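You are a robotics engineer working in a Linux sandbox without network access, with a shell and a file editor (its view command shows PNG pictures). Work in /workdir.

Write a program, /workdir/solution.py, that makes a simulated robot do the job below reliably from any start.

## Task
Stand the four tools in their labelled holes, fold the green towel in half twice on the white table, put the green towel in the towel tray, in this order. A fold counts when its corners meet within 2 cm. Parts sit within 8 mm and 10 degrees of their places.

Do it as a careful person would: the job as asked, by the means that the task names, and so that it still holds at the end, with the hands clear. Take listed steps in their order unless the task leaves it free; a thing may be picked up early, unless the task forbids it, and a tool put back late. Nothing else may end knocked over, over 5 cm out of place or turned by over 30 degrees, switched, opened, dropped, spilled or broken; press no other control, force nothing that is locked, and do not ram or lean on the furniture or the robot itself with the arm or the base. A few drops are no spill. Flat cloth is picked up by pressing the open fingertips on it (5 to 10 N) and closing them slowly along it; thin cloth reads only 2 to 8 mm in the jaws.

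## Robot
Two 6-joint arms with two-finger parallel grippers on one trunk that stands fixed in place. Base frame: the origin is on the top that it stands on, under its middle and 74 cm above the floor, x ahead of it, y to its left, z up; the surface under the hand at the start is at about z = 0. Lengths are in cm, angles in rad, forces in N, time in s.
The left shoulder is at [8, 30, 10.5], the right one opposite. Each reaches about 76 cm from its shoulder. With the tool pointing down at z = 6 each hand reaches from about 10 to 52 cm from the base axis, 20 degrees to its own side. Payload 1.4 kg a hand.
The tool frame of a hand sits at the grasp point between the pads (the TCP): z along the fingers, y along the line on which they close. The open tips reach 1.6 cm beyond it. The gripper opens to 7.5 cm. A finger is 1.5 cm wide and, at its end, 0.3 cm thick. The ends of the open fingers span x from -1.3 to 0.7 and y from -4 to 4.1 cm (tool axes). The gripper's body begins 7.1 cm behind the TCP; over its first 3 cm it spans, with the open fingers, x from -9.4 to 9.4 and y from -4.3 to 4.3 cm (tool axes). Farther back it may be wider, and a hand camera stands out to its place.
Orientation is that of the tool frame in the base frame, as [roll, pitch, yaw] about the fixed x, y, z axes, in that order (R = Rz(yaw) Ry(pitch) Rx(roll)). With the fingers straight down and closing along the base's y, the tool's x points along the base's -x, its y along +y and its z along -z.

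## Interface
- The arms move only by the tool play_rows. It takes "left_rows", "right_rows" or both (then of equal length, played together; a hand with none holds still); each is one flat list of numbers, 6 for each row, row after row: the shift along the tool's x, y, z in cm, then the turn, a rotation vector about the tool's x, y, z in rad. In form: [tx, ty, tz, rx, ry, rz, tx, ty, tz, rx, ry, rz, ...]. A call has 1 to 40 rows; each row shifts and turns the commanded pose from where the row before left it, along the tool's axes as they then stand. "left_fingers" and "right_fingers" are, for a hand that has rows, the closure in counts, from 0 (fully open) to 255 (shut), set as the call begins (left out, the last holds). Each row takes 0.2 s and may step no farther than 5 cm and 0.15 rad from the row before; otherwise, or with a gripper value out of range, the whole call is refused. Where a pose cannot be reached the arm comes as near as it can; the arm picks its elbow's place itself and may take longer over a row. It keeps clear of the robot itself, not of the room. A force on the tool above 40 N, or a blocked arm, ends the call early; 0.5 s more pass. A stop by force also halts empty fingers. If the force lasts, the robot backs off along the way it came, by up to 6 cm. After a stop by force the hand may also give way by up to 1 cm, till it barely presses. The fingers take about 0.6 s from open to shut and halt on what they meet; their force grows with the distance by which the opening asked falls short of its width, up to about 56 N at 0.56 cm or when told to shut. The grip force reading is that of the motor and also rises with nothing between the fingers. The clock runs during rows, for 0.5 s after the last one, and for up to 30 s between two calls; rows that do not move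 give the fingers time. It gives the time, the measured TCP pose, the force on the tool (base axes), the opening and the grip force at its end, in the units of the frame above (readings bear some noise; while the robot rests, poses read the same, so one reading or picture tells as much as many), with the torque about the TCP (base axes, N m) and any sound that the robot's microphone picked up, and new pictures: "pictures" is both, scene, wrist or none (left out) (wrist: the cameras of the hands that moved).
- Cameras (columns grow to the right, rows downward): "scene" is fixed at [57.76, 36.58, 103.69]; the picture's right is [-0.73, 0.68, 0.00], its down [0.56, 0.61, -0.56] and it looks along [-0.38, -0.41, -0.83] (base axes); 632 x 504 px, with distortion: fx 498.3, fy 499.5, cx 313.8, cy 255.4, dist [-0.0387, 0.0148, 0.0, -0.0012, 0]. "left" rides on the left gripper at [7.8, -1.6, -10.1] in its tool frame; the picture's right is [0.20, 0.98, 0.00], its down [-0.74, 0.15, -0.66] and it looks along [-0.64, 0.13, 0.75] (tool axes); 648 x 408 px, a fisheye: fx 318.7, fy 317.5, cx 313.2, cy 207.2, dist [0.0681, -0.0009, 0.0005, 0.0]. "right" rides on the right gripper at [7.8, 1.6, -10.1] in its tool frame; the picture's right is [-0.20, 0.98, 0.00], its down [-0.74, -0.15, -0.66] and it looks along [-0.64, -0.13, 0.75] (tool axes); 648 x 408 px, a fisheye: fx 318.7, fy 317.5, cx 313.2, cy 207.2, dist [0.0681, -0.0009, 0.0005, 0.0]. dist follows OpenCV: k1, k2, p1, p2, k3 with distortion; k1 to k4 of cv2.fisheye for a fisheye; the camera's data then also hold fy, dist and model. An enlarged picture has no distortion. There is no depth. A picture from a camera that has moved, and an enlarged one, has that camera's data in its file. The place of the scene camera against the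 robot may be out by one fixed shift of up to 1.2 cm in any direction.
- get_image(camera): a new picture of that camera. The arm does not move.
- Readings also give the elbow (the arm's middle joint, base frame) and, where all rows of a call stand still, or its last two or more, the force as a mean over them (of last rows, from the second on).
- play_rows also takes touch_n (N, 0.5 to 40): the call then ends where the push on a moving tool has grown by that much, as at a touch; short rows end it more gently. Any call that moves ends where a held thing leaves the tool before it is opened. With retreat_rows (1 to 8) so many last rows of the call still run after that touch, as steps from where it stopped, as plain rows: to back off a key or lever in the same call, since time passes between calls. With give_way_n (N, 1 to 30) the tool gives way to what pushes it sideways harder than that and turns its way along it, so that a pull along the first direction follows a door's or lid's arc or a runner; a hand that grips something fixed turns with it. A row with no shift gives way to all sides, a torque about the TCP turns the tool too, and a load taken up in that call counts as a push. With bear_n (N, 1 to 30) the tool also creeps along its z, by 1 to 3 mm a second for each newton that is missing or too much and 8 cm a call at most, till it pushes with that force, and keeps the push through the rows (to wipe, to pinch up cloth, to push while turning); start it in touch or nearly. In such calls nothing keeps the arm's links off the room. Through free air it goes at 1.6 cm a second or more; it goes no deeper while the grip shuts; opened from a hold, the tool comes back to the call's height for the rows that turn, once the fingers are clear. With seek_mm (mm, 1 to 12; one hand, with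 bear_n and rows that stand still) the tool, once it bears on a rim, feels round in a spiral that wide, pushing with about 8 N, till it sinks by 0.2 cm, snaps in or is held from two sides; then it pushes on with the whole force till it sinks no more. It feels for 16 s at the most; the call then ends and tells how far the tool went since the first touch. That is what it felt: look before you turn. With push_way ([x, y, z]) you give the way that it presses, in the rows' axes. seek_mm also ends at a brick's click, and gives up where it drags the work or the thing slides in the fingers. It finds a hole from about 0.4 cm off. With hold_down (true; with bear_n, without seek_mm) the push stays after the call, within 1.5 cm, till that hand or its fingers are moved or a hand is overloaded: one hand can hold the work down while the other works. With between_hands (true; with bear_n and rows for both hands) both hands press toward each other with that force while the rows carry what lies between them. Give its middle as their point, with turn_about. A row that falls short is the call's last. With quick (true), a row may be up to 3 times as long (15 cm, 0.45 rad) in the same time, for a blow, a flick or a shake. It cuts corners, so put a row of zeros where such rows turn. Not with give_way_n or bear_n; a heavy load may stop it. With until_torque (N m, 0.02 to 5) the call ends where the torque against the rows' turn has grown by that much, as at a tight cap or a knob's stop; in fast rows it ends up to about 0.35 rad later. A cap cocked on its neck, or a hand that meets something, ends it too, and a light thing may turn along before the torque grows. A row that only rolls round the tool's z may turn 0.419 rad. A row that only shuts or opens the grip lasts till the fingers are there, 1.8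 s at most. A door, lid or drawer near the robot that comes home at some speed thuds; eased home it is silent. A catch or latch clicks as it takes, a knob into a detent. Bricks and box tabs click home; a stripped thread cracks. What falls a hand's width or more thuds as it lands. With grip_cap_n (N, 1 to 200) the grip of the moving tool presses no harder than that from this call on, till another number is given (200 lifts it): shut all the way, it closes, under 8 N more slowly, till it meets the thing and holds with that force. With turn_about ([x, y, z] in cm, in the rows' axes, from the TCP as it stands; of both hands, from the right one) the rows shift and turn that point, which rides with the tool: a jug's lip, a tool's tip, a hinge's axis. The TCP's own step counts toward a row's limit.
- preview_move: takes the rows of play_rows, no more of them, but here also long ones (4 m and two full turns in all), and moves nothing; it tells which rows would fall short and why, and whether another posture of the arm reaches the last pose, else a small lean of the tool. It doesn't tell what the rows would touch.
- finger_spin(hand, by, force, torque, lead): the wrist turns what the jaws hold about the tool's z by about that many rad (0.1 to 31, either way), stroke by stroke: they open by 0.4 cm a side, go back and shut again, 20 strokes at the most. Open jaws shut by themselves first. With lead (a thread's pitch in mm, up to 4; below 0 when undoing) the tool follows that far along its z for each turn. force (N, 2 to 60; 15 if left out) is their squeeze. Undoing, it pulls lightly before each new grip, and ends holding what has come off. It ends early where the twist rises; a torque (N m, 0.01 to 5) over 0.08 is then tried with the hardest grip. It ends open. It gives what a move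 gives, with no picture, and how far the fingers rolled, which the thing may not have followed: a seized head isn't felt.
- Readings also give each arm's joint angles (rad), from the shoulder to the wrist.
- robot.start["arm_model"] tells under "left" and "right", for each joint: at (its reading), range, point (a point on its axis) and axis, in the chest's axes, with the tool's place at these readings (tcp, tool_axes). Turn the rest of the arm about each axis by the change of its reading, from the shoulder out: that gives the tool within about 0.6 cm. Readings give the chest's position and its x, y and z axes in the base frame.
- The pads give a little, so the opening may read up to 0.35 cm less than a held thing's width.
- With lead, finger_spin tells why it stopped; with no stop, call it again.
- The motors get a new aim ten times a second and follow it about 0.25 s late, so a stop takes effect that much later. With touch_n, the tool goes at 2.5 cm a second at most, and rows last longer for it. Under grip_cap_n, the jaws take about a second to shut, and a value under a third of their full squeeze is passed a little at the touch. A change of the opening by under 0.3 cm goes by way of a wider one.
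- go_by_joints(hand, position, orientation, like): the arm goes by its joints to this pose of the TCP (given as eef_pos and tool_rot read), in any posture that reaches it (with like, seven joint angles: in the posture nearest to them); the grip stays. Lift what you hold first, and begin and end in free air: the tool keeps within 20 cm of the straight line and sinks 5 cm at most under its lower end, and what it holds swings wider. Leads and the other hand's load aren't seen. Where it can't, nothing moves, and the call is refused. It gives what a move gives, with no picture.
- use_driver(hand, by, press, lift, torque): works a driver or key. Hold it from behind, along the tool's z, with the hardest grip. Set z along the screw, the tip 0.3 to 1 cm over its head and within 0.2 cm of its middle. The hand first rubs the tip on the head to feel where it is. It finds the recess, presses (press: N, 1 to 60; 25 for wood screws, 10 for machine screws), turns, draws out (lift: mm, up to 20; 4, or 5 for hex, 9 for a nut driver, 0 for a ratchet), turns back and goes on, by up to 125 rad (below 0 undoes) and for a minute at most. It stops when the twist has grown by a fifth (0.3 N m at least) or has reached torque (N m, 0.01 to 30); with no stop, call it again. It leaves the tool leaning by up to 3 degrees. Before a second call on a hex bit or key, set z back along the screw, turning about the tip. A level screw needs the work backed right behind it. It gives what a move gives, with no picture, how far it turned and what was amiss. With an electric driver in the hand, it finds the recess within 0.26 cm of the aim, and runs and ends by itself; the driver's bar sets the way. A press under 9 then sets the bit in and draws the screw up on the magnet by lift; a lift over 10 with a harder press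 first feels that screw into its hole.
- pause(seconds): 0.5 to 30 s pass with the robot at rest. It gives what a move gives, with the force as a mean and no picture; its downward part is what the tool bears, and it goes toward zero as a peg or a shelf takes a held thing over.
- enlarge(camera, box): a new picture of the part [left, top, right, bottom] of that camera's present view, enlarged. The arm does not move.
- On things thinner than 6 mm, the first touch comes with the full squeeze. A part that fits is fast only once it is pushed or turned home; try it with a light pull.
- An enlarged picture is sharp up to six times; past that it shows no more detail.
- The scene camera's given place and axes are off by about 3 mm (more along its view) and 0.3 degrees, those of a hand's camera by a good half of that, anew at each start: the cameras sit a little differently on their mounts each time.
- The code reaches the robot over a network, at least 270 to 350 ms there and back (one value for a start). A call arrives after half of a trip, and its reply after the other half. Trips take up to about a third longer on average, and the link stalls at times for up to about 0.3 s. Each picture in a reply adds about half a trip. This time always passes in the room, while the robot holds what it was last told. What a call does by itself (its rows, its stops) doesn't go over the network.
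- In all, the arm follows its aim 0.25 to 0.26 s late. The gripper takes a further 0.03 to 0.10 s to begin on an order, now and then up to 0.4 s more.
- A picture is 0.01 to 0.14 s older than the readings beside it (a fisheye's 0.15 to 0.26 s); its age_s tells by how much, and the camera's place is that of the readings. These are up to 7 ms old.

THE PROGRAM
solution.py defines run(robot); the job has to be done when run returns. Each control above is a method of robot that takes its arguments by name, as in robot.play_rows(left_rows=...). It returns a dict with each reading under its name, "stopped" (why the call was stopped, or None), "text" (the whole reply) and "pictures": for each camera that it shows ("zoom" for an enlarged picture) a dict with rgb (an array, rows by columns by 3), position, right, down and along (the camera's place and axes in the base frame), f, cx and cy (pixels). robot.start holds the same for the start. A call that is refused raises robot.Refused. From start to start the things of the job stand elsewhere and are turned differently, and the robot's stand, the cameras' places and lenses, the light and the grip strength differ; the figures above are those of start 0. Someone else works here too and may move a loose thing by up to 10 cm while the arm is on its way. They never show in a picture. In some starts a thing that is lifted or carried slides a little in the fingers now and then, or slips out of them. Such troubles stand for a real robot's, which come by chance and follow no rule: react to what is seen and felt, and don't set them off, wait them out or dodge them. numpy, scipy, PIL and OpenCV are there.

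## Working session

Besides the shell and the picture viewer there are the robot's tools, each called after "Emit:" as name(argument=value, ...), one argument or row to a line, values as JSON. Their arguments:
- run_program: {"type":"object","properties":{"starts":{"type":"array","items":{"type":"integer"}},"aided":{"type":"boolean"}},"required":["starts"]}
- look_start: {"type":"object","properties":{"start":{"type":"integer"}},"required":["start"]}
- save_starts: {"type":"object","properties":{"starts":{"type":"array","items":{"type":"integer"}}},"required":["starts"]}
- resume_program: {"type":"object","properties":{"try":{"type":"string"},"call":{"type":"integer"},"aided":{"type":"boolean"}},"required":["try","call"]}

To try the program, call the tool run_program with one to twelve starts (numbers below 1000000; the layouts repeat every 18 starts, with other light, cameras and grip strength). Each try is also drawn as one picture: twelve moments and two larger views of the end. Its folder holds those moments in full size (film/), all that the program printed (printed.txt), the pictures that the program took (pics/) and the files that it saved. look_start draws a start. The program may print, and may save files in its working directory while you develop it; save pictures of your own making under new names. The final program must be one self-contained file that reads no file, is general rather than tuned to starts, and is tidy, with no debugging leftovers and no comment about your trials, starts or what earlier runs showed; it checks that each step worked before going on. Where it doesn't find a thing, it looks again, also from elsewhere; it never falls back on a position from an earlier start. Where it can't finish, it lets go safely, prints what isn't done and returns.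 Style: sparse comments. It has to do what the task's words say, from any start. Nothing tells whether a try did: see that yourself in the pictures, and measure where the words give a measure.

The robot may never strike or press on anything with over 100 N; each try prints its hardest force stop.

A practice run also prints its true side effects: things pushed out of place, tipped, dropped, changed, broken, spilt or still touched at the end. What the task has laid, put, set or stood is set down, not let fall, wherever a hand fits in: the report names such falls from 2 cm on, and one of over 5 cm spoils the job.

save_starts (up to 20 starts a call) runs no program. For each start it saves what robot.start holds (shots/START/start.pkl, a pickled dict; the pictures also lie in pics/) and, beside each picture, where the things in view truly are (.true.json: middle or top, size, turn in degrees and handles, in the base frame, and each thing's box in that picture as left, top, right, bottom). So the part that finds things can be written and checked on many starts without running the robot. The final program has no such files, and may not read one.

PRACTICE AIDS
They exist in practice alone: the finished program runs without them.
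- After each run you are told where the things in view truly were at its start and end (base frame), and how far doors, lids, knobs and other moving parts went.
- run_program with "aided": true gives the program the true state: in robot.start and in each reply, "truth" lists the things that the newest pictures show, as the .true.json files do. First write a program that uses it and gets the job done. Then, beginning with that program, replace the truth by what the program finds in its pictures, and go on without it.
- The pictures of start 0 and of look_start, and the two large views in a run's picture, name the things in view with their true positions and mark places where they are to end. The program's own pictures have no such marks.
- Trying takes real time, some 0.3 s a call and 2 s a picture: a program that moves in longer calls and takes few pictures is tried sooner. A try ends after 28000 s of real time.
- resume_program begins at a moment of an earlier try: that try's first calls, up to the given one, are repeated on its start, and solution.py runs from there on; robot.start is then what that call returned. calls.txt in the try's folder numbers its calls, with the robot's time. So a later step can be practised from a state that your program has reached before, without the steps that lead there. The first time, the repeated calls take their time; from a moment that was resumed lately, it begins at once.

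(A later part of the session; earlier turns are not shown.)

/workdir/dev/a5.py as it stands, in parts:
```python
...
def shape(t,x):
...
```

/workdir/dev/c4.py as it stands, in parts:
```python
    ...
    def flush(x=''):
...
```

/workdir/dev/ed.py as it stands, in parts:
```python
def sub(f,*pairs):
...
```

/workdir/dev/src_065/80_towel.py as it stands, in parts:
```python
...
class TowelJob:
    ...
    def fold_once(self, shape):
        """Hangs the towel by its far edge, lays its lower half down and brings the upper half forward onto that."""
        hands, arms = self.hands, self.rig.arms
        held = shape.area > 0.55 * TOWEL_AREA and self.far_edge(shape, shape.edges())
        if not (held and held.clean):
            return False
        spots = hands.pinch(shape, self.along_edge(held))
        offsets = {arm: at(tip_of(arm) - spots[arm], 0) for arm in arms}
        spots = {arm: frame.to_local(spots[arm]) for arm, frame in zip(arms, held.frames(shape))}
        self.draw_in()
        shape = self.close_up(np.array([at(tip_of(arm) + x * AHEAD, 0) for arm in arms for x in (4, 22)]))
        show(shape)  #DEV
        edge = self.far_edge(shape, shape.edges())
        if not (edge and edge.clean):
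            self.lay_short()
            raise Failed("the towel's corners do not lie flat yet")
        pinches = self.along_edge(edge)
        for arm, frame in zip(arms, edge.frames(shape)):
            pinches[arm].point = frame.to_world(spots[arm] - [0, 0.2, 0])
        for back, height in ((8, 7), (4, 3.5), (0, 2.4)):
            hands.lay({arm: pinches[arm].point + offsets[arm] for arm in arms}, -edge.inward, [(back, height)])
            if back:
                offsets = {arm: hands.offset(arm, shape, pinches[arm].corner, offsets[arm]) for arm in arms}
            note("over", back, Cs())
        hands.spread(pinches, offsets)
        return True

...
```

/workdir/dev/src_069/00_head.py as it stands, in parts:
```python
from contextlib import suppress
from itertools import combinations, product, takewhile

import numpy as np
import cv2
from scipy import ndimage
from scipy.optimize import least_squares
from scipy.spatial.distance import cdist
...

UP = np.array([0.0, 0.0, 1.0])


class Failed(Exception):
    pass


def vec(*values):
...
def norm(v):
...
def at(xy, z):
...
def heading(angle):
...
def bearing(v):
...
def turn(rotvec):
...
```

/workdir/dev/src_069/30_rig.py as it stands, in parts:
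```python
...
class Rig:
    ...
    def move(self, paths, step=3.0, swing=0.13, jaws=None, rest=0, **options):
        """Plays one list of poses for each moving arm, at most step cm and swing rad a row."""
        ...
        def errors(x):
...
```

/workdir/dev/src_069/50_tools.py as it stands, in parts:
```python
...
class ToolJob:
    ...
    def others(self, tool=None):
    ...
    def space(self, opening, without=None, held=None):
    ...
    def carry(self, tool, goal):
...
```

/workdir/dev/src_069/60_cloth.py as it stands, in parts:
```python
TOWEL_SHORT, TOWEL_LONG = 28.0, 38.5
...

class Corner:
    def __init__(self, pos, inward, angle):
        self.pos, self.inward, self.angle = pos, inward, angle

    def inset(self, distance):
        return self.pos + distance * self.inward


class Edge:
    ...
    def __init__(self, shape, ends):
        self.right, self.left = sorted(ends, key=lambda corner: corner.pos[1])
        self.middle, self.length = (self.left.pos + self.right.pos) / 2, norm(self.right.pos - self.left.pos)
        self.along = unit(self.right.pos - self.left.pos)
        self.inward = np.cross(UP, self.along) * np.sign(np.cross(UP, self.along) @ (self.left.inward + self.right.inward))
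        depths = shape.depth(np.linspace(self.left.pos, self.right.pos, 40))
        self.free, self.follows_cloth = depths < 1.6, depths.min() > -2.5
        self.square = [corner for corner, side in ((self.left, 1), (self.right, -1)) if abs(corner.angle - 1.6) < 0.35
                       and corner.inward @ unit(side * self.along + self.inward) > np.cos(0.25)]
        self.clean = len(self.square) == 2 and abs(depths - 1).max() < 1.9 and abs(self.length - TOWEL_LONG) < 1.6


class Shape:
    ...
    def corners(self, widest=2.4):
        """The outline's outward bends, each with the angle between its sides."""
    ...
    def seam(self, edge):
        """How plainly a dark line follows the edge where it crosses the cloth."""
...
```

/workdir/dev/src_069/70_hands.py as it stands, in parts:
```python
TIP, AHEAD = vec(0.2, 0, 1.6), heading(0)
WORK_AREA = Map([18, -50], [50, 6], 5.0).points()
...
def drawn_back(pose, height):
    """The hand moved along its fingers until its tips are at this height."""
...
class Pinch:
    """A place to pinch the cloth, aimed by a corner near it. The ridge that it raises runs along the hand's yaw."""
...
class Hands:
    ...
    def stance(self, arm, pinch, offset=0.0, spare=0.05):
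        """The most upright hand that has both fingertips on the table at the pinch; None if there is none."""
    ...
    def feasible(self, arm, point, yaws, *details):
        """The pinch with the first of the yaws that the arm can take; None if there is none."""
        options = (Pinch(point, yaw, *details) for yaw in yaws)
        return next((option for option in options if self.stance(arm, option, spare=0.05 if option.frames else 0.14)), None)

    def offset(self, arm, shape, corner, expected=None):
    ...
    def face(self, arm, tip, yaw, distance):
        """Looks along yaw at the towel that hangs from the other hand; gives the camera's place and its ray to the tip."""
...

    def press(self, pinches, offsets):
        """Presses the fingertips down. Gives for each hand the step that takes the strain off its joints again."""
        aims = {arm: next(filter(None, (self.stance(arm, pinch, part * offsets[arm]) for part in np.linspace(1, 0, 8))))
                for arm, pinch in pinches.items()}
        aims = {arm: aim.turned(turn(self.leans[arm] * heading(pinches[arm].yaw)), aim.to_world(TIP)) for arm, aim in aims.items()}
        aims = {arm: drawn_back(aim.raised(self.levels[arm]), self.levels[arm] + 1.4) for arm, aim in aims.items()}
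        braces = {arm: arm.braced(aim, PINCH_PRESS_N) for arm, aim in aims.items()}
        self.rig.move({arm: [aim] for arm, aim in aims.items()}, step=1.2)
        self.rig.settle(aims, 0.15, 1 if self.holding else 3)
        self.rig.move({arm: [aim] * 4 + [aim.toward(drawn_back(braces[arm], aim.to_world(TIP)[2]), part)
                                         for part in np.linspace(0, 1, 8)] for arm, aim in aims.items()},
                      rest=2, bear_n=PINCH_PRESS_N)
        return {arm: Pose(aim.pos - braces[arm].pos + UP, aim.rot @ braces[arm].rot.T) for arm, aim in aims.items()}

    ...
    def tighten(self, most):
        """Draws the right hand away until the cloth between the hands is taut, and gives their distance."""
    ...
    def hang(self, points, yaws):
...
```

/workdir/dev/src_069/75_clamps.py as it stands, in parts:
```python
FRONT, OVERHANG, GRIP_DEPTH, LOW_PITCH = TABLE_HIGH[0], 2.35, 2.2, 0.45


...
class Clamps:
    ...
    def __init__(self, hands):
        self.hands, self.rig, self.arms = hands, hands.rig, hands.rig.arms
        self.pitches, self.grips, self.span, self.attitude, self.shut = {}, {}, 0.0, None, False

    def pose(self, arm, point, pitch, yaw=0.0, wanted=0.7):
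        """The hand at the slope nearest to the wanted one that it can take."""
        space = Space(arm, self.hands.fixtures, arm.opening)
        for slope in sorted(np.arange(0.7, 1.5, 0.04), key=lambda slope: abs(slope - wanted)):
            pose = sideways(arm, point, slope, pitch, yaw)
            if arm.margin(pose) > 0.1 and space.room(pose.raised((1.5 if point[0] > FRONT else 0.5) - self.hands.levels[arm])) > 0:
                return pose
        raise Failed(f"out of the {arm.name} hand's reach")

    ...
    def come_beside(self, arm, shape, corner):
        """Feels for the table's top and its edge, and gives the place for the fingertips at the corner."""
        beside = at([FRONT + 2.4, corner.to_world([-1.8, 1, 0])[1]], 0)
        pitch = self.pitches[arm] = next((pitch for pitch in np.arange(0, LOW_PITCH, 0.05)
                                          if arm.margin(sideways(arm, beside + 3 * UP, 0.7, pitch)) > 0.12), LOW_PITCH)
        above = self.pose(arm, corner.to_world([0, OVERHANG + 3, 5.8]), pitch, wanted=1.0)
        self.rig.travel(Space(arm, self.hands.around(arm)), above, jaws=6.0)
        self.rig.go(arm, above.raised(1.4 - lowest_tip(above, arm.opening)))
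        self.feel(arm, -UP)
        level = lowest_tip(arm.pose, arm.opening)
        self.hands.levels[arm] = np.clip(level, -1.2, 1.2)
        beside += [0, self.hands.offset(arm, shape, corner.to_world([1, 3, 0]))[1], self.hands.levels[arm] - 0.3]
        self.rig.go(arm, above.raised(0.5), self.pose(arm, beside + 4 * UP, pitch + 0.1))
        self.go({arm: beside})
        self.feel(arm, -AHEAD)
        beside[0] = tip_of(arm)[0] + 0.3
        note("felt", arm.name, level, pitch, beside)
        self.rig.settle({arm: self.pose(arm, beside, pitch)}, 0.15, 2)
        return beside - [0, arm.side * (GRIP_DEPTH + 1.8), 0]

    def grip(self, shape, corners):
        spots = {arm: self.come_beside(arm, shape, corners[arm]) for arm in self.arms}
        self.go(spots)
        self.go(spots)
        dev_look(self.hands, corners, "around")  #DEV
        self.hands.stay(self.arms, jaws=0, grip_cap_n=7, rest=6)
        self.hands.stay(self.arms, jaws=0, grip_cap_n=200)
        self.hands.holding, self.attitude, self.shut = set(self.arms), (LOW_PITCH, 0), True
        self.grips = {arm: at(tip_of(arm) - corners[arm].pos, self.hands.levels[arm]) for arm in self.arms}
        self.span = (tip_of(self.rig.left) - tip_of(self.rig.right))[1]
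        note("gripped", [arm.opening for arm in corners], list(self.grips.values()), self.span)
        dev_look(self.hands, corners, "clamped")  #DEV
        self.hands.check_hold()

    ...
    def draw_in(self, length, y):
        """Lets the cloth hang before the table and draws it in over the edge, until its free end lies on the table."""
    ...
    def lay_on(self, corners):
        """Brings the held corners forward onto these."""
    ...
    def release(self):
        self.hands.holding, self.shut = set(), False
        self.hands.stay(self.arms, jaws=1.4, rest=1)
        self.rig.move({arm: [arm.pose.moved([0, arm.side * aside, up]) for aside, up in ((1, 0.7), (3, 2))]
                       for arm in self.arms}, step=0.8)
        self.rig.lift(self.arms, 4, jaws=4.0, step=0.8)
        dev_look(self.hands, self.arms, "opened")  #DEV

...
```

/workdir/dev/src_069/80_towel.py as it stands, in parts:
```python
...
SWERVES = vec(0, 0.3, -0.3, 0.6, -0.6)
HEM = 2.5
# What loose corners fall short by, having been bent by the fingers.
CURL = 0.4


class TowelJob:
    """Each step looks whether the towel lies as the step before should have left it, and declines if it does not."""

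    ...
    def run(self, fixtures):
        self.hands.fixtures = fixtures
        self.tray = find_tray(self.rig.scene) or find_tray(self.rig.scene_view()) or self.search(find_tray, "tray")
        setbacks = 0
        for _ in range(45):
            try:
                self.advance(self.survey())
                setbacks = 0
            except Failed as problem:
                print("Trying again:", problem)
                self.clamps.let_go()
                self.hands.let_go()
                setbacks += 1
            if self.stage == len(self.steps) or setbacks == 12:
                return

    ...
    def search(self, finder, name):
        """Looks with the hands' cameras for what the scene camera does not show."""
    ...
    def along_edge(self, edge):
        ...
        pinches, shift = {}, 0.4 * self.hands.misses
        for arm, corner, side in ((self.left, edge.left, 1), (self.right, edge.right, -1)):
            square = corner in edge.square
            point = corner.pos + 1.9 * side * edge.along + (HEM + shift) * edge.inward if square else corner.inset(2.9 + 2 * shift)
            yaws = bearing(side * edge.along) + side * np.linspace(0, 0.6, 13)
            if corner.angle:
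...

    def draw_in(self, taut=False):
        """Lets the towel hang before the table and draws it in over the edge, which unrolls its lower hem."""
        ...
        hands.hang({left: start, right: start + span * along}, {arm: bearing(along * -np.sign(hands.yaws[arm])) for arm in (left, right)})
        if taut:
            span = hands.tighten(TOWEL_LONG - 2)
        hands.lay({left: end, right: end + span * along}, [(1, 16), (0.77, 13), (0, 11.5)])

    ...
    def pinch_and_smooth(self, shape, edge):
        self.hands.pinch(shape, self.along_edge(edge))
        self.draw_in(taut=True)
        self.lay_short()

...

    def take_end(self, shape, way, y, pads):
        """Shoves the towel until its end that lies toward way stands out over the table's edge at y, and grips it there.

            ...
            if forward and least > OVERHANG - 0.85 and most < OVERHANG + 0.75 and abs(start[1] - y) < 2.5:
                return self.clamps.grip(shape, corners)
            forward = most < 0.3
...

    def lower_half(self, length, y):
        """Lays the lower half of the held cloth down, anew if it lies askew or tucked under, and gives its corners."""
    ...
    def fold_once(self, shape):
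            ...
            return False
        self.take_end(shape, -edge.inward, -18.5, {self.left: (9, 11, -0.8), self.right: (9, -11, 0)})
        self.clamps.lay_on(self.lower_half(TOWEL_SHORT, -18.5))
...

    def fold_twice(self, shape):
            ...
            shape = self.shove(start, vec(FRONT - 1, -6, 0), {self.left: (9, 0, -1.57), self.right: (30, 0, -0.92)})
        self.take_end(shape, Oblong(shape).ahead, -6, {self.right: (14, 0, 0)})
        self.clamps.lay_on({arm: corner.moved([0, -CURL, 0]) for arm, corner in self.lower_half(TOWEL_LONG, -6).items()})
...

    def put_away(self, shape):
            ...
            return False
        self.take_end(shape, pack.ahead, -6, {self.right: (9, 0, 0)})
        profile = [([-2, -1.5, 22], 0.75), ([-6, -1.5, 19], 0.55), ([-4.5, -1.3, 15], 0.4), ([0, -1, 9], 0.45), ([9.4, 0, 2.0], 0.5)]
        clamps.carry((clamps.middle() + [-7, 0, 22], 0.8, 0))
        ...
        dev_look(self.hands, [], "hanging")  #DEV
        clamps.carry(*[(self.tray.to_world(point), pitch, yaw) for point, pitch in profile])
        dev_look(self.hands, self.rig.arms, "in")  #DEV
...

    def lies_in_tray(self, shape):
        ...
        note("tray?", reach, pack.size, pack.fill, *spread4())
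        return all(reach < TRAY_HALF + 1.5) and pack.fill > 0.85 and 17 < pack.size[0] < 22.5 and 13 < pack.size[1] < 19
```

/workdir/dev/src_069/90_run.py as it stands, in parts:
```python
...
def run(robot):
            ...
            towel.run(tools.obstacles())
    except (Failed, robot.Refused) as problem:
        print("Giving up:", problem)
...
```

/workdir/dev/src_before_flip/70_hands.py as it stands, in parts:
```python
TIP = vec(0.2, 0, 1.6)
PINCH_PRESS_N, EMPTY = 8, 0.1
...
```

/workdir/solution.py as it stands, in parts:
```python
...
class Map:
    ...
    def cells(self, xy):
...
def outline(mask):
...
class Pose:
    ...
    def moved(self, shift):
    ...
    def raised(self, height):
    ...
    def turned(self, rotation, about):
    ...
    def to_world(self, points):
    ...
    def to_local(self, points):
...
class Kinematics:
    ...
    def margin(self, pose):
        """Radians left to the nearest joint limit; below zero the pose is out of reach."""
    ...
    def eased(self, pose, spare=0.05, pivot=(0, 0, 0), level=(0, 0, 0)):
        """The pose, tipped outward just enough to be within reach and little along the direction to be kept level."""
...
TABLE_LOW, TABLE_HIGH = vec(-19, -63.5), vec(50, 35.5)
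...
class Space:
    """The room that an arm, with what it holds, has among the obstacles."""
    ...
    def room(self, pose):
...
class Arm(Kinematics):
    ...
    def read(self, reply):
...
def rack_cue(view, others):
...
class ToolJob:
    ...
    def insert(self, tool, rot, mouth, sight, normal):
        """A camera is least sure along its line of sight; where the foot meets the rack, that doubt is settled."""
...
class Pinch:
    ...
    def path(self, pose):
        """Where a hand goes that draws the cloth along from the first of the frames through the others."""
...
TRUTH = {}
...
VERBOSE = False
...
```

```bash
cd /workdir && cat dev/ed.py && python3 - <<'EOF'
import sys; sys.path.insert(0,'dev')
from ed import *
sub('src/75_clamps.py','''FRONT, OVERHANG, GRIP_DEPTH, LOW_PITCH = TABLE_HIGH[0], 2.35, 2.2, 0.45
''','''FRONT, OVERHANG, LOW_PITCH = TABLE_HIGH[0], 2.35, 0.45
# By the number of layers, whose edges are never quite flush.
GRIP_DEPTHS = {1: 2.2, 2: 2.4, 4: 3.1}
''',
'''self.pitches, self.grips, self.span, self.attitude, self.shut = {}, {}, 0.0, None, False''',
'''self.pitches, self.grips, self.depth, self.span, self.attitude, self.shut = {}, {}, 0.0, 0.0, None, False''',
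'(GRIP_DEPTH + 1.8)','(self.depth + 1.8)',
'''    def grip(self, shape, corners):
''','''    def grip(self, shape, corners, layers):
        self.depth = GRIP_DEPTHS[layers]
''',
'((1, 0.7), (3, 2))]','((1, 0.7), (self.depth + 0.8, 2))]')
sub('src/80_towel.py','def take_end(self, shape, way, y, pads):','def take_end(self, shape, layers, way, y, pads):',
'self.clamps.grip(shape, corners)','self.clamps.grip(shape, corners, layers)',
'self.take_end(shape, -edge.inward','self.take_end(shape, 1, -edge.inward',
'self.take_end(shape, Oblong','self.take_end(shape, 2, Oblong',
'self.take_end(shape, pack.ahead','self.take_end(shape, 4, pack.ahead',
'[9.4, 0, 2.0]','[8.7, 0, 2.0]','pack.fill > 0.85','pack.fill > 0.91')
EOF
python3 build.py final && wc solution.py && awk 'length>125' solution.py | wc -l && (python3 -m pyflakes solution.py || true); python3 - <<'EOF'
import ast,re,collections
src=open('/workdir/solution.py').read(); t=ast.parse(src)
names=collections.Counter(re.findall(r'[A-Za-z_]\w*',src))
for n in ast.walk(t):
    if isinstance(n,(ast.FunctionDef,ast.ClassDef)) and names[n.name]<2: print('unused',n.name)
    if isinstance(n,ast.Name) and isinstance(n.ctx,ast.Store) and names[n.id]<2: print('unused var',n.id)
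    if isinstance(n,ast.Attribute) and isinstance(n.ctx,ast.Store) and names[n.attr]<2: print('unused attr',n.attr)
    if isinstance(n,ast.FunctionDef):
        used={x.id for x in ast.walk(n) if isinstance(x,ast.Name) and isinstance(x.ctx,ast.Load)}
        for a in n.args.args:
            if a.arg not in used and a.arg!='self': print('unused arg',n.name,a.arg)
        for x in ast.walk(n):
            if isinstance(x,ast.Name) and isinstance(x.ctx,ast.Store) and x.id not in used and x.id!='_': print('unused local',n.name,x.id)
print([l for l in src.split('\n') if re.search(r'note|dev_|TRUTH|truth|VERBOSE|Cs\(',l)])
EOF
```

```text
def sub(f,*pairs):
    p='/workdir/src/'+f; s=open(p).read()
    for a,b in zip(pairs[::2],pairs[1::2]):
        assert s.count(a)==1,(s.count(a),a)
        s=s.replace(a,b)
    open(p,'w').write(s)
def setdef(f,name,new):
    """replace a function or method by name"""
    import re
    p='/workdir/src/'+f; L=open(p).read().split('\n')
    idx=[i for i,l in enumerate(L) if re.match(r'\s*(def|class) '+name+r'\b',l)]; assert len(idx)==1,(name,idx)
    i=idx[0]; ind=len(L[i])-len(L[i].lstrip()); j=i+1
    while j<len(L) and (not L[j].strip() or len(L[j])-len(L[j].lstrip())>ind): j+=1
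    while not L[j-1].strip(): j-=1
    if not new.strip():
        while not L[i-1].strip() and i>0: i-=1
    L[i:j]=new.strip('\n').split('\n') if new.strip() else []
    open(p,'w').write('\n'.join(L))
  2076  12055 104013 solution.py
17
unused arg errors_near pose
unused arg errors_near blur
[]Traceback (most recent call last):
  File "<stdin>", line 3, in <module>
  File "/workdir/dev/ed.py", line 2, in sub
    p='/workdir/src/'+f; s=open(p).read()
                           ~~~~^^^
FileNotFoundError: [Errno 2] No such file or directory: '/workdir/src/src/75_clamps.py'
python3.13: No module named pyflakes
```

```bash
cd /workdir && python3 - <<'EOF'
import sys; sys.path.insert(0,'dev')
from ed import *
sub('75_clamps.py','''FRONT, OVERHANG, GRIP_DEPTH, LOW_PITCH = TABLE_HIGH[0], 2.35, 2.2, 0.45
''','''FRONT, OVERHANG, LOW_PITCH = TABLE_HIGH[0], 2.35, 0.45
# By the number of layers, whose edges are never quite flush.
GRIP_DEPTHS = {1: 2.2, 2: 2.4, 4: 3.1}
''',
'''self.pitches, self.grips, self.span, self.attitude, self.shut = {}, {}, 0.0, None, False''',
'''self.pitches, self.grips, self.depth, self.span, self.attitude, self.shut = {}, {}, 0.0, 0.0, None, False''',
'(GRIP_DEPTH + 1.8)','(self.depth + 1.8)',
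'''    def grip(self, shape, corners):
''','''    def grip(self, shape, corners, layers):
        self.depth = GRIP_DEPTHS[layers]
''',
'((1, 0.7), (3, 2))]','((1, 0.7), (self.depth + 0.8, 2))]')
sub('80_towel.py','def take_end(self, shape, way, y, pads):','def take_end(self, shape, layers, way, y, pads):',
'self.clamps.grip(shape, corners)','self.clamps.grip(shape, corners, layers)',
'self.take_end(shape, -edge.inward','self.take_end(shape, 1, -edge.inward',
'self.take_end(shape, Oblong','self.take_end(shape, 2, Oblong',
'self.take_end(shape, pack.ahead','self.take_end(shape, 4, pack.ahead',
'[9.4, 0, 2.0]','[8.7, 0, 2.0]','pack.fill > 0.85','pack.fill > 0.91')
sub('90_run.py','except (Failed, robot.Refused) as problem','except Failed as problem')
EOF
python3 build.py final && awk 'length>120 {print FILENAME": "FNR": "length": "$0}' src/*.py | grep -v -E "note\(|#DEV" | cut -c1-200; cat dev/dry2.py | head -50
```

```text
src/30_rig.py: 61: 129:         self.move({arm: [arm.eased(arm.pose.raised(part * height)) or arm.pose for part in (0.5, 1)] for arm in arms}, **options)
src/50_tools.py: 193: 127:         cue = rack_cue(view, {other: Pose(guess.to_world(self.rack.to_local(pose.pos)), guess.rot @ self.rack.rot.T @ pose.rot)
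src/60_cloth.py: 25: 123:         self.inward = np.cross(UP, self.along) * np.sign(np.cross(UP, self.along) @ (self.left.inward + self.right.inward))
src/60_cloth.py: 58: 126:         return ndimage.map_coordinates(self.depths, cells.reshape(-1, 2).T, order=1, mode="nearest").reshape(cells.shape[:-1])
src/60_cloth.py: 71: 128:         """The frame at the left (hand 1) or right (-1) corner of the end toward way; x runs along the end, y into the cloth."""
src/60_cloth.py: 131: 121:     between = cv2.fillConvexPoly(np.zeros(green.shape, np.uint8), cv2.convexHull(outline(green).astype(np.int32)), 1) > 0
src/70_hands.py: 59: 122:             if all(min(arm.margin(pose), arm.margin(pose.raised(1.5))) > spare < space.room(pose.moved(0.6 * UP - offset))
src/70_hands.py: 67: 124:         return next((option for option in options if self.stance(arm, option, spare=0.05 if option.frames else 0.14)), None)
src/70_hands.py: 94: 124:             if attempt == 2 or all(norm(np.cross(errors[arm], heading(pinch.yaw))) < 0.8 for arm, pinch in pinches.items()):
src/70_hands.py: 129: 123:         """Looks along yaw at the towel that hangs from the other hand; gives the camera's place and its ray to the tip."""
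src/70_hands.py: 139: 129:             (first, first_ray), (place, ray) = (self.face(arm, tip, bearing(tip - arm.base) + side, 14) for side in (-0.4, 0.05))
src/70_hands.py: 179: 131:         aims = {arm: aim.turned(turn(self.leans[arm] * heading(pinches[arm].yaw)), aim.to_world(TIP)) for arm, aim in aims.items()}
src/70_hands.py: 190: 127:         self.rig.move({arm: [Pose(arm.pose.pos + step.pos, step.rot @ arm.pose.rot)] for arm, step in steps.items()}, step=1.2)
src/75_clamps.py: 7: 124:     """The hand reaching in and down from its own side. The pitch turns the held end up about the line between the hands."""
src/75_clamps.py: 28: 131:             if arm.margin(pose) > 0.1 and space.room(pose.raised((1.5 if point[0] > FRONT else 0.5) - self.hands.levels[arm])) > 0:
src/75_clamps.py: 122: 122:         self.rig.move({arm: [arm.pose.moved([0, arm.side * aside, up]) for aside, up in ((1, 0.7), (self.depth + 0.8, 2))]
src/75_clamps.py: 132: 127:         self.rig.move({arm: [self.pose(arm, spot + aside * arm.side * heading(yaw + np.pi / 2) + up * UP, LOW_PITCH, yaw, 0.95)
src/75_clamps.py: 133: 121:                              for aside, up in ((1, 5.5), (-1, 4), (0.8, 1.8), (0.9, 0))] for arm, spot in spots.items()},
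src/80_towel.py: 36: 128:         return ["the towel is not folded twice"] * (self.stage < 4) + ["the folded towel is not in the tray"] * (self.stage < 6)
src/80_towel.py: 108: 124:         corners = sorted(shape.corners(3.0), key=lambda corner: corner.angle if known is None else norm(corner.pos - known))
src/80_towel.py: 132: 127:         """Lays the towel down by its diagonal. One hand then changes over to a trailing corner, to get hold of a long edge."""
src/80_towel.py: 137: 123:         hands.carry({left: [start], right: [start + span * abreast]}, dict.fromkeys(self.rig.arms, bearing(along)), rest=3)
src/80_towel.py: 143: 128:         held = {arm: Corner(at(tip_of(arm), 0) - 1.5 * side * along, side * along, 0) for arm, side in ((left, 1), (right, -1))}
src/80_towel.py: 154: 122:         """A pinch near each end of the edge that is not held yet, with the ridges along it; None for one out of reach."""
src/80_towel.py: 158: 131:             point = corner.pos + 1.9 * side * edge.along + (HEM + shift) * edge.inward if square else corner.inset(2.9 + 2 * shift)
src/80_towel.py: 161: 121:                 pinches[arm] = self.hands.feasible(arm, point, yaws, (3.4 if square else 4.5) + shift, corner.inset(1.5))
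src/80_towel.py: 169: 138:         hands.hang({left: start, right: start + span * along}, {arm: bearing(along * -np.sign(hands.yaws[arm])) for arm in (left, right)})
src/80_towel.py: 193: 127:         edges = [edge for edge in edges if abs(edge.length - TOWEL_LONG) < 4.5 and edge.inward[0] < -0.5 and edge.follows_cloth
src/80_towel.py: 194: 125:                  and (edge.left in edge.square and edge.free[:6].all() or edge.right in edge.square and edge.free[-6:].all())
src/80_towel.py: 208: 124:         frames = [Pose(at(step, 0), turn(step[2] * UP)) for step in np.linspace(start, goal, int(abs(start[2]) / 0.13) + 2)]
src/80_towel.py: 209: 132:         pinches = {arm: self.hands.feasible(arm, frames[0].to_world([-back, aside, 0]), start[2] + yaw + SWERVES, 7.4, None, frames)
src/80_towel.py: 217: 121:         """Shoves the towel until its end that lies toward way stands out over the table's edge at y, and grips it there.
src/80_towel.py: 268: 121:         self.clamps.lay_on({arm: corner.moved([0, -CURL, 0]) for arm, corner in self.lower_half(TOWEL_LONG, -6).items()})
src/80_towel.py: 278: 133:         profile = [([-2, -1.5, 22], 0.75), ([-6, -1.5, 19], 0.55), ([-4.5, -1.3, 15], 0.4), ([0, -1, 9], 0.45), ([8.7, 0, 2.0], 0.5)]
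exec(open('/workdir/dev/dry.py').read().split('for s in map')[0])
dev_look=lambda *a: 0; show=lambda s:0
def where():
    f=sys._getframe(); n=[]
    while f: n.append(f.f_code.co_name); f=f.f_back
    return '<'.join([x for x in n[4:] if x not in('go','travel','<module>','attempt')][:2])
def setup(s):
    global F,rig,J,H
    d=load(s); F=Fake(d); rig=Rig(F); J=TowelJob(rig); H=J.hands; H.fixtures=RACK_DEV
    t=truth(s)["tray"]; J.tray=Pose(at(t["top"],0),turn(UP*wrap(np.radians(t["yaw"]-90),np.pi))); J.look_for_tray(rig.scene)
    H.check_hold=lambda:0; H.offset=lambda a,s,c,e=np.zeros(3): e
    def feel(arm,way): rig.go(arm,arm.pose.moved(way*(1.4 if way[2] else tip_of(arm)[0]-51)))
    J.clamps.feel=feel
    rim=J.tray.to_world(QUADRANTS*at(TRAY_HALF,0)+2.3*UP); walls_=[rod(a,b,0.2) for a,b in zip(rim,np.roll(rim,1,0))]; play=F.play_rows
    def pr(**k):
        n=len(k.get('left_rows',k.get('right_rows')))
        for i in range(0,n,6):
            r=play(**{a:(b[i:i+6] if a.endswith('_rows') else b) for a,b in k.items()})
            for a in F.arms.values():
                if a.name+'_rows' in k and a.pose.pos[2]<14 and a.pose.pos[1]>-10:
                    c,rr=hand_balls(a,a.opening); v=min((w(a.pose.to_world(c))-rr).min() for w in walls_); F.rim,F.rimat=min((F.rim,F.rimat),(v,where()))
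            (c1,r1),(c2,r2)=(all_balls(a,a.pose) for a in F.arms.values()); F.gap,F.gapat=min((F.gap,F.gapat),((cdist(c1,c2)-r1[:,None]-r2).min(),where()))
        return r
    F.play_rows=pr; F.rim=F.gap=99; F.rimat=F.gapat=''
def attempt(name,f,shapes):
    aside=lambda:[rig.stand_aside(a,WORK_AREA,H.around(a),always=True) for a in rig.arms]
    J.survey=lambda:(aside(),shapes.pop(0))[1]; J.close_up=lambda s:shapes.pop(0)
    aside(); F.worst=9; F.rows=0; F.rim=F.gap=99
    try: r=f(shapes.pop(0)); aside()
    except Failed as e:
        import traceback; tb=traceback.extract_tb(e.__traceback__); r=(e,[t.name for t in tb][2:])
        t=e.__traceback__
        while t.tb_next: t=t.tb_next
        r=r+tuple(t.tb_frame.f_locals.get(k) for k in ('point','pitch','yaw')); H.holding=set()
    print(name,r,round(F.worst,2),F.rows,'rim %.1f %s gap %.1f %s'%(F.rim,F.rimat,F.gap,F.gapat),end=' | ')
for s in map(int,sys.argv[1:]):
    setup(s); print(s,end=' ')
    for e in (43,49.5): attempt('once',J.fold_once,[rect([36,-19,0],[19,39],0.05),rect([43.8,-18.5,0],[19,39]),rect([38,-18.5,0],[19,39]),rect([42.8,-18.5,0],[19,39]),rect([e-10,-18.5,0],[20,39])])
    for e in (35.5,42): attempt('twice',J.fold_twice,[rect([e,-17-3*(s%2),0],[14.6,39.5],0.07*(-1)**(s//2)),rect([29.2,-5,0],[39.5,14.6],-.05),rect([33.7,-7,0],[39.5,14.6],.05),rect([27.7,-7,0],[39.5,14.6],.05),rect([32.5,-6,0],[39.5,14.6]),rect([34,-6,0],[26,14.6])])
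    attempt('back',lambda s:J.pull_back(s) is not s,[rect([44,-17,0],[16,41],0.2),None])
    attempt('back',lambda s:J.pull_back(s) is not s,[rect([32.5,-6,0],[39.5,14.6]),None])
    for L,y,sh in ((28,-18.5,rect([42.8,-18.5,0],[19,39])),(38.5,-6,rect([32.5,-6,0],[39.5,14.6]))):
        attempt('letgo',lambda s:(J.clamps.grip(s,J.end_corners(s,s.middle)),J.clamps.carry(([55,y,L],1.5,0)),J.clamps.let_go(),J.clamps.middle())[-1],[sh])
    attempt('put',J.put_away,[rect([38,-6,0],[20,15],0.05),rect([42.3,-6,0],[20,15])]); print()
```

```bash
cd /workdir && python3 - <<'EOF'
import sys; sys.path.insert(0,'dev')
from ed import *
sub('00_head.py','''from contextlib import suppress
''','''"""Stands four tools in their rack, folds the towel twice and lays it in its tray. Lengths are in cm, angles in rad."""
from contextlib import suppress
''','''import numpy as np
import cv2
''','''import cv2
import numpy as np
''','UP = np.array([0.0, 0.0, 1.0])','AHEAD, UP = np.array([1.0, 0.0, 0.0]), np.array([0.0, 0.0, 1.0])',
'''class Failed(Exception):
    pass''','''class Failed(Exception):
    """A step did not work out."""''')
sub('30_rig.py','''        self.move({arm: [arm.eased(arm.pose.raised(part * height)) or arm.pose for part in (0.5, 1)] for arm in arms}, **options)
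''','''        paths = {arm: [arm.eased(arm.pose.raised(part * height)) or arm.pose for part in (0.5, 1)] for arm in arms}
        self.move(paths, **options)
''')
sub('50_tools.py','''        cue = rack_cue(view, {other: Pose(guess.to_world(self.rack.to_local(pose.pos)), guess.rot @ self.rack.rot.T @ pose.rot)
                              for other, pose in self.others().items()})
''','''        swing = guess.rot @ self.rack.rot.T
        cue = rack_cue(view, {other: Pose(guess.to_world(self.rack.to_local(pose.pos)), swing @ pose.rot)
                              for other, pose in self.others().items()})
''')
sub('60_cloth.py','''        self.inward = np.cross(UP, self.along) * np.sign(np.cross(UP, self.along) @ (self.left.inward + self.right.inward))
''','''        across = np.cross(UP, self.along)
        self.inward = across * np.sign(across @ (self.left.inward + self.right.inward))
''','''        return ndimage.map_coordinates(self.depths, cells.reshape(-1, 2).T, order=1, mode="nearest").reshape(cells.shape[:-1])
''','''        depths = ndimage.map_coordinates(self.depths, cells.reshape(-1, 2).T, order=1, mode="nearest")
        return depths.reshape(cells.shape[:-1])
''','''"""The frame at the left (hand 1) or right (-1) corner of the end toward way; x runs along the end, y into the cloth."""''',
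'''"""The frame at the left (1) or right (-1) corner of the end toward way: x along the end, y into the cloth."""''',
'''    between = cv2.fillConvexPoly(np.zeros(green.shape, np.uint8), cv2.convexHull(outline(green).astype(np.int32)), 1) > 0
''','''    hull = cv2.convexHull(outline(green).astype(np.int32))
    between = cv2.fillConvexPoly(np.zeros(green.shape, np.uint8), hull, 1) > 0
''')
sub('70_hands.py','TIP, AHEAD = vec(0.2, 0, 1.6), heading(0)','TIP = vec(0.2, 0, 1.6)',
'''            if all(min(arm.margin(pose), arm.margin(pose.raised(1.5))) > spare < space.room(pose.moved(0.6 * UP - offset))
                   for pose in [pose] + pinch.path(pose)):
''','''            if all(min(arm.margin(step), arm.margin(step.raised(1.5))) > spare
                   and space.room(step.moved(0.6 * UP - offset)) > spare for step in [pose] + pinch.path(pose)):
''','''        options = (Pinch(point, yaw, *details) for yaw in yaws)
        return next((option for option in options if self.stance(arm, option, spare=0.05 if option.frames else 0.14)), None)
''','''        for yaw in yaws:
            pinch = Pinch(point, yaw, *details)
            if self.stance(arm, pinch, spare=0.05 if pinch.frames else 0.14):
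                return pinch
        return None
''','''            if attempt == 2 or all(norm(np.cross(errors[arm], heading(pinch.yaw))) < 0.8 for arm, pinch in pinches.items()):
''','''            worst = max(norm(np.cross(errors[arm], heading(pinch.yaw))) for arm, pinch in pinches.items())
            if attempt == 2 or worst < 0.8:
''','''"""Looks along yaw at the towel that hangs from the other hand; gives the camera's place and its ray to the tip."""''',
'''"""Looks along yaw at the towel in the other hand; gives the camera's place and its ray to the tip."""''',
'''            (first, first_ray), (place, ray) = (self.face(arm, tip, bearing(tip - arm.base) + side, 14) for side in (-0.4, 0.05))
''','''            first, first_ray = self.face(arm, tip, bearing(tip - arm.base) - 0.4, 14)
            place, ray = self.face(arm, tip, bearing(tip - arm.base) + 0.05, 14)
''','''        aims = {arm: next(filter(None, (self.stance(arm, pinch, part * offsets[arm]) for part in np.linspace(1, 0, 8))))
                for arm, pinch in pinches.items()}
        aims = {arm: aim.turned(turn(self.leans[arm] * heading(pinches[arm].yaw)), aim.to_world(TIP)) for arm, aim in aims.items()}
        aims = {arm: drawn_back(aim.raised(self.levels[arm]), self.levels[arm] + 1.4) for arm, aim in aims.items()}
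''','''        aims = {arm: self.poised(arm, pinch, offsets[arm]) for arm, pinch in pinches.items()}
''','''    def press(self, pinches, offsets):
''','''    def poised(self, arm, pinch, offset):
        """The hand just over the pinch, shifted by as much of the offset as it can reach."""
        aim = next(filter(None, (self.stance(arm, pinch, part * offset) for part in np.linspace(1, 0, 8))), None)
        if aim is None:
            raise Failed(f"out of the {arm.name} hand's reach")
        aim = aim.turned(turn(self.leans[arm] * heading(pinch.yaw)), aim.to_world(TIP))
        return drawn_back(aim.raised(self.levels[arm]), self.levels[arm] + 1.4)

    def press(self, pinches, offsets):
''','''        self.rig.move({arm: [Pose(arm.pose.pos + step.pos, step.rot @ arm.pose.rot)] for arm, step in steps.items()}, step=1.2)
''','''        paths = {arm: [Pose(arm.pose.pos + step.pos, step.rot @ arm.pose.rot)] for arm, step in steps.items()}
        self.rig.move(paths, step=1.2)
''')
sub('75_clamps.py','''"""The hand reaching in and down from its own side. The pitch turns the held end up about the line between the hands."""''',
'''"""The hand reaching in and down from its own side. The pitch turns the held end of the cloth up."""''',
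'''        space = Space(arm, self.hands.fixtures, arm.opening)
''','''        space = Space(arm, self.hands.fixtures, arm.opening)
        leeway = (1.5 if point[0] > FRONT else 0.5) - self.hands.levels[arm]
''','pose.raised((1.5 if point[0] > FRONT else 0.5) - self.hands.levels[arm]))','pose.raised(leeway))',
'''        self.rig.move({arm: [arm.pose.moved([0, arm.side * aside, up]) for aside, up in ((1, 0.7), (self.depth + 0.8, 2))]
                       for arm in self.arms}, step=0.8)
''','''        way_out = ((1, 0.7), (self.depth + 0.8, 2))
        self.rig.move({arm: [arm.pose.moved([0, arm.side * aside, up]) for aside, up in way_out] for arm in self.arms},
                      step=0.8)
''','''        self.rig.move({arm: [self.pose(arm, spot + aside * arm.side * heading(yaw + np.pi / 2) + up * UP, LOW_PITCH, yaw, 0.95)
                             for aside, up in ((1, 5.5), (-1, 4), (0.8, 1.8), (0.9, 0))] for arm, spot in spots.items()},
                      step=1.0, jaws=0.4, rest=3)
''','''        leftward, stroke = heading(yaw + np.pi / 2), ((1, 5.5), (-1, 4), (0.8, 1.8), (0.9, 0))
        self.rig.move({arm: [self.pose(arm, spot + aside * arm.side * leftward + up * UP, LOW_PITCH, yaw, 0.95)
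                             for aside, up in stroke] for arm, spot in spots.items()}, step=1.0, jaws=0.4, rest=3)
''')
sub('80_towel.py','range(45)','range(36)',
'''        return ["the towel is not folded twice"] * (self.stage < 4) + ["the folded towel is not in the tray"] * (self.stage < 6)
''','''        remarks = {self.fold_twice: "the towel is not folded twice", self.lies_in_tray: "the folded towel is not in the tray"}
        return [remarks[step] for step in self.steps[self.stage:] if step in remarks]
'''.replace(', self.lies_in_tray:',',\n                   self.lies_in_tray:'),
'''        corners = sorted(shape.corners(3.0), key=lambda corner: corner.angle if known is None else norm(corner.pos - known))
''','''        corners = sorted(shape.corners(3.0), key=lambda c: c.angle if known is None else norm(c.pos - known))
''','''"""Lays the towel down by its diagonal. One hand then changes over to a trailing corner, to get hold of a long edge."""''',
'''"""Lays the towel down by its diagonal. One hand then changes to a trailing corner, so as to hold a long edge."""''',
'''        hands.carry({left: [start], right: [start + span * abreast]}, dict.fromkeys(self.rig.arms, bearing(along)), rest=3)
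''','''        yaws = dict.fromkeys(self.rig.arms, bearing(along))
        hands.carry({left: [start], right: [start + span * abreast]}, yaws, rest=3)
''','''side * along, 0) for arm, side in ((left, 1), (right, -1))}''','''side * along, 0)
                for arm, side in ((left, 1), (right, -1))}''',
'''"""A pinch near each end of the edge that is not held yet, with the ridges along it; None for one out of reach."""''',
'''"""A pinch near each free end of the edge, with its ridge along the edge; None for one out of reach."""''',
'''            square = corner in edge.square
            point = corner.pos + 1.9 * side * edge.along + (HEM + shift) * edge.inward if square else corner.inset(2.9 + 2 * shift)
''','''            point, jaws = corner.inset(2.9 + 2 * shift), 4.5
            if corner in edge.square:
                point, jaws = corner.pos + 1.9 * side * edge.along + (HEM + shift) * edge.inward, 3.4
''','(3.4 if square else 4.5) + shift','jaws + shift',
'''        hands.hang({left: start, right: start + span * along}, {arm: bearing(along * -np.sign(hands.yaws[arm])) for arm in (left, right)})
''','''        yaws = {arm: bearing(along * -np.sign(hands.yaws[arm])) for arm in (left, right)}
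        hands.hang({left: start, right: start + span * along}, yaws)
''','''        edges = [edge for edge in edges if abs(edge.length - TOWEL_LONG) < 4.5 and edge.inward[0] < -0.5 and edge.follows_cloth
                 and (edge.left in edge.square and edge.free[:6].all() or edge.right in edge.square and edge.free[-6:].all())
                 and (edge.clean or edge.free.all() or shape.seam(edge) > 0.02)]
''','''        edges = [edge for edge in edges if abs(edge.length - TOWEL_LONG) < 4.5 and edge.inward[0] < -0.5
                 and edge.follows_cloth and edge.has_free_corner
                 and (edge.clean or edge.free.all() or shape.seam(edge) > 0.02)]
''','''        frames = [Pose(at(step, 0), turn(step[2] * UP)) for step in np.linspace(start, goal, int(abs(start[2]) / 0.13) + 2)]
        pinches = {arm: self.hands.feasible(arm, frames[0].to_world([-back, aside, 0]), start[2] + yaw + SWERVES, 7.4, None, frames)
                   for arm, (back, aside, yaw) in pads.items()}
''','''        steps = np.linspace(start, goal, int(abs(start[2]) / 0.13) + 2)
        frames, pinches = [Pose(at(step, 0), turn(step[2] * UP)) for step in steps], {}
        for arm, (back, aside, yaw) in pads.items():
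            spot = frames[0].to_world([-back, aside, 0])
            pinches[arm] = self.hands.feasible(arm, spot, start[2] + yaw + SWERVES, 7.4, None, frames)
''','''"""Shoves the towel until its end that lies toward way stands out over the table's edge at y, and grips it there.''',
'''"""Shoves the towel until its end toward way stands out over the table's edge at y, and grips it there.''',
'''        self.clamps.lay_on({arm: corner.moved([0, -CURL, 0]) for arm, corner in self.lower_half(TOWEL_LONG, -6).items()})
''','''        corners = self.lower_half(TOWEL_LONG, -6)
        self.clamps.lay_on({arm: corner.moved([0, -CURL, 0]) for arm, corner in corners.items()})
''','''        profile = [([-2, -1.5, 22], 0.75), ([-6, -1.5, 19], 0.55), ([-4.5, -1.3, 15], 0.4), ([0, -1, 9], 0.45), ([8.7, 0, 2.0], 0.5)]
''','','for point, pitch in profile]','for point, pitch in INTO_TRAY]',
'''CURL = 0.4
''','''CURL = 0.4
# The point between the hands, in the tray's frame, and their pitch.
INTO_TRAY = [([-2, -1.5, 22], 0.75), ([-6, -1.5, 19], 0.55), ([-4.5, -1.3, 15], 0.4), ([0, -1, 9], 0.45),
             ([8.7, 0, 2.0], 0.5)]
''','''    def draw_in(self, taut=False):''','''    def draw_in(self):''','''        if taut:
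            span = hands.tighten(TOWEL_LONG - 2)
''','''        span = hands.tighten(TOWEL_LONG - 2)
''','self.draw_in(taut=True)','self.draw_in()')
sub('60_cloth.py','''        self.clean = len(''','''        self.has_free_corner = any(corner in self.square and stretch.all()
                                   for corner, stretch in ((self.left, self.free[:6]), (self.right, self.free[-6:])))
        self.clean = len(''','''class Corner:
''','''class Corner:
    """A bend of the outline. One that a hand holds has the angle 0."""

''')
EOF
sed -i 's/J.clamps.grip(s,J.end_corners(s,s.middle))/J.clamps.grip(s,J.end_corners(s,s.middle),2)/' dev/dry2.py
python3 build.py final && awk 'length>120 {print FNR": "length": "$0}' solution.py | cut -c1-200; head -c 600 dev/dry.py; python3 build.py dev dev/e26.py; time python3 dev/dry2.py 3 4 2>&1 | tail -5 | cut -c1-1500; python3 dev/dry.py 3 2>&1 | tail -3 | cut -c1-900
```

```text
1937: 121:         """Lays the towel down by its diagonal. One hand then changes to a trailing corner, so as to hold a long edge."""
exec(open('/workdir/dev/lib.py').read())
exec(open('/workdir/dev/log.py').read().replace("_note = note","_note = lambda *a: None"))
def rect(c,size,ang=0):
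    l=Pose(c,turn(UP*ang)).to_local(TABLE.points()); return Shape(rig.scene,(abs(l[:,:2])<np.array(size)/2).all(1).reshape(TABLE.xy.shape[:2]))
EMPTY=-1
def note(*a): pass
for s in map(int,sys.argv[1:]):
    d=load(s); F=Fake(d); rig=Rig(F); J=TowelJob(rig); H=J.hands; H.fixtures=RACK_DEV; t=truth(s)["tray"]; J.tray=Pose(at(t["top"],0),turn(UP*wrap(np.radians(t["yaw"]-90),np.pi))); J.look_for_tray(rig.scene)
    H.check_hold=lambda:0; H.lev3 once True 0.06 806 rim 1.4 leave_flat<lay_on gap 6.5 come_down<shove | once True 0.06 820 rim 1.5 carry<draw_in gap 6.7 come_down<shove | twice True 0.08 878 rim 1.7 carry<draw_in gap 3.5 shove<shove | twice True 0.06 891 rim 1.7 carry<draw_in gap 3.4 press<shove | back True 0.16 80 rim 99.0 carry<draw_in gap 39.5 lift<shove | back True 0.16 79 rim 9.3 press<shove gap 27.2 lift<shove | letgo [ 30.05 -18.55   8.96] 0.06 276 rim 1.4 carry<<lambda> gap 30.0 grip<<lambda> | letgo [30. -6.  9.] 0.16 303 rim 1.7 carry<<lambda> gap 5.6 grip<<lambda> | put True 0.08 447 rim 0.7 leave_flat<put_away gap 4.6 grip<take_end | 
4 once True 0.06 811 rim 0.1 leave_flat<lay_on gap 6.7 come_down<shove | once True 0.06 820 rim 1.9 leave_flat<lay_on gap 6.7 come_down<shove | twice True 0.06 878 rim 1.4 leave_flat<lay_on gap 3.2 shove<shove | twice True 0.08 898 rim 1.4 leave_flat<lay_on gap 4.1 shove<shove | back True 0.16 80 rim 99.0 leave_flat<lay_on gap 39.5 lift<shove | back True 0.16 80 rim 6.2 press<shove gap 27.2 lift<shove | letgo [ 30.05 -18.55   8.96] 0.06 276 rim 1.8 stay<release gap 30.0 grip<<lambda> | letgo [30. -6.  9.] 0.16 303 rim 1.7 stay<release gap 5.6 grip<<lambda> | put True 0.08 438 rim 0.7 leave_flat<put_away gap 4.6 grip<take_end | 
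3 diag True -0.2 512 | 3 diag True 0.06 312 | 3 diag True -0.24 516 | 3 diag True 0.05 395 | 3 smooth True 0.06 271 | 
real	0m36.647s
user	0m38.938s
sys	0m0.259s
```

```bash
cd /workdir && python3 - <<'EOF'
import sys; sys.path.insert(0,'dev')
from ed import *
sub('80_towel.py','to a trailing corner, so as to hold a long edge','to a trailing corner, to hold a long edge')
EOF
python3 build.py final && mkdir -p dev/src_070 && cp src/*.py dev/src_070/ && python3 -c "import solution"
```

```text
(no output)
```

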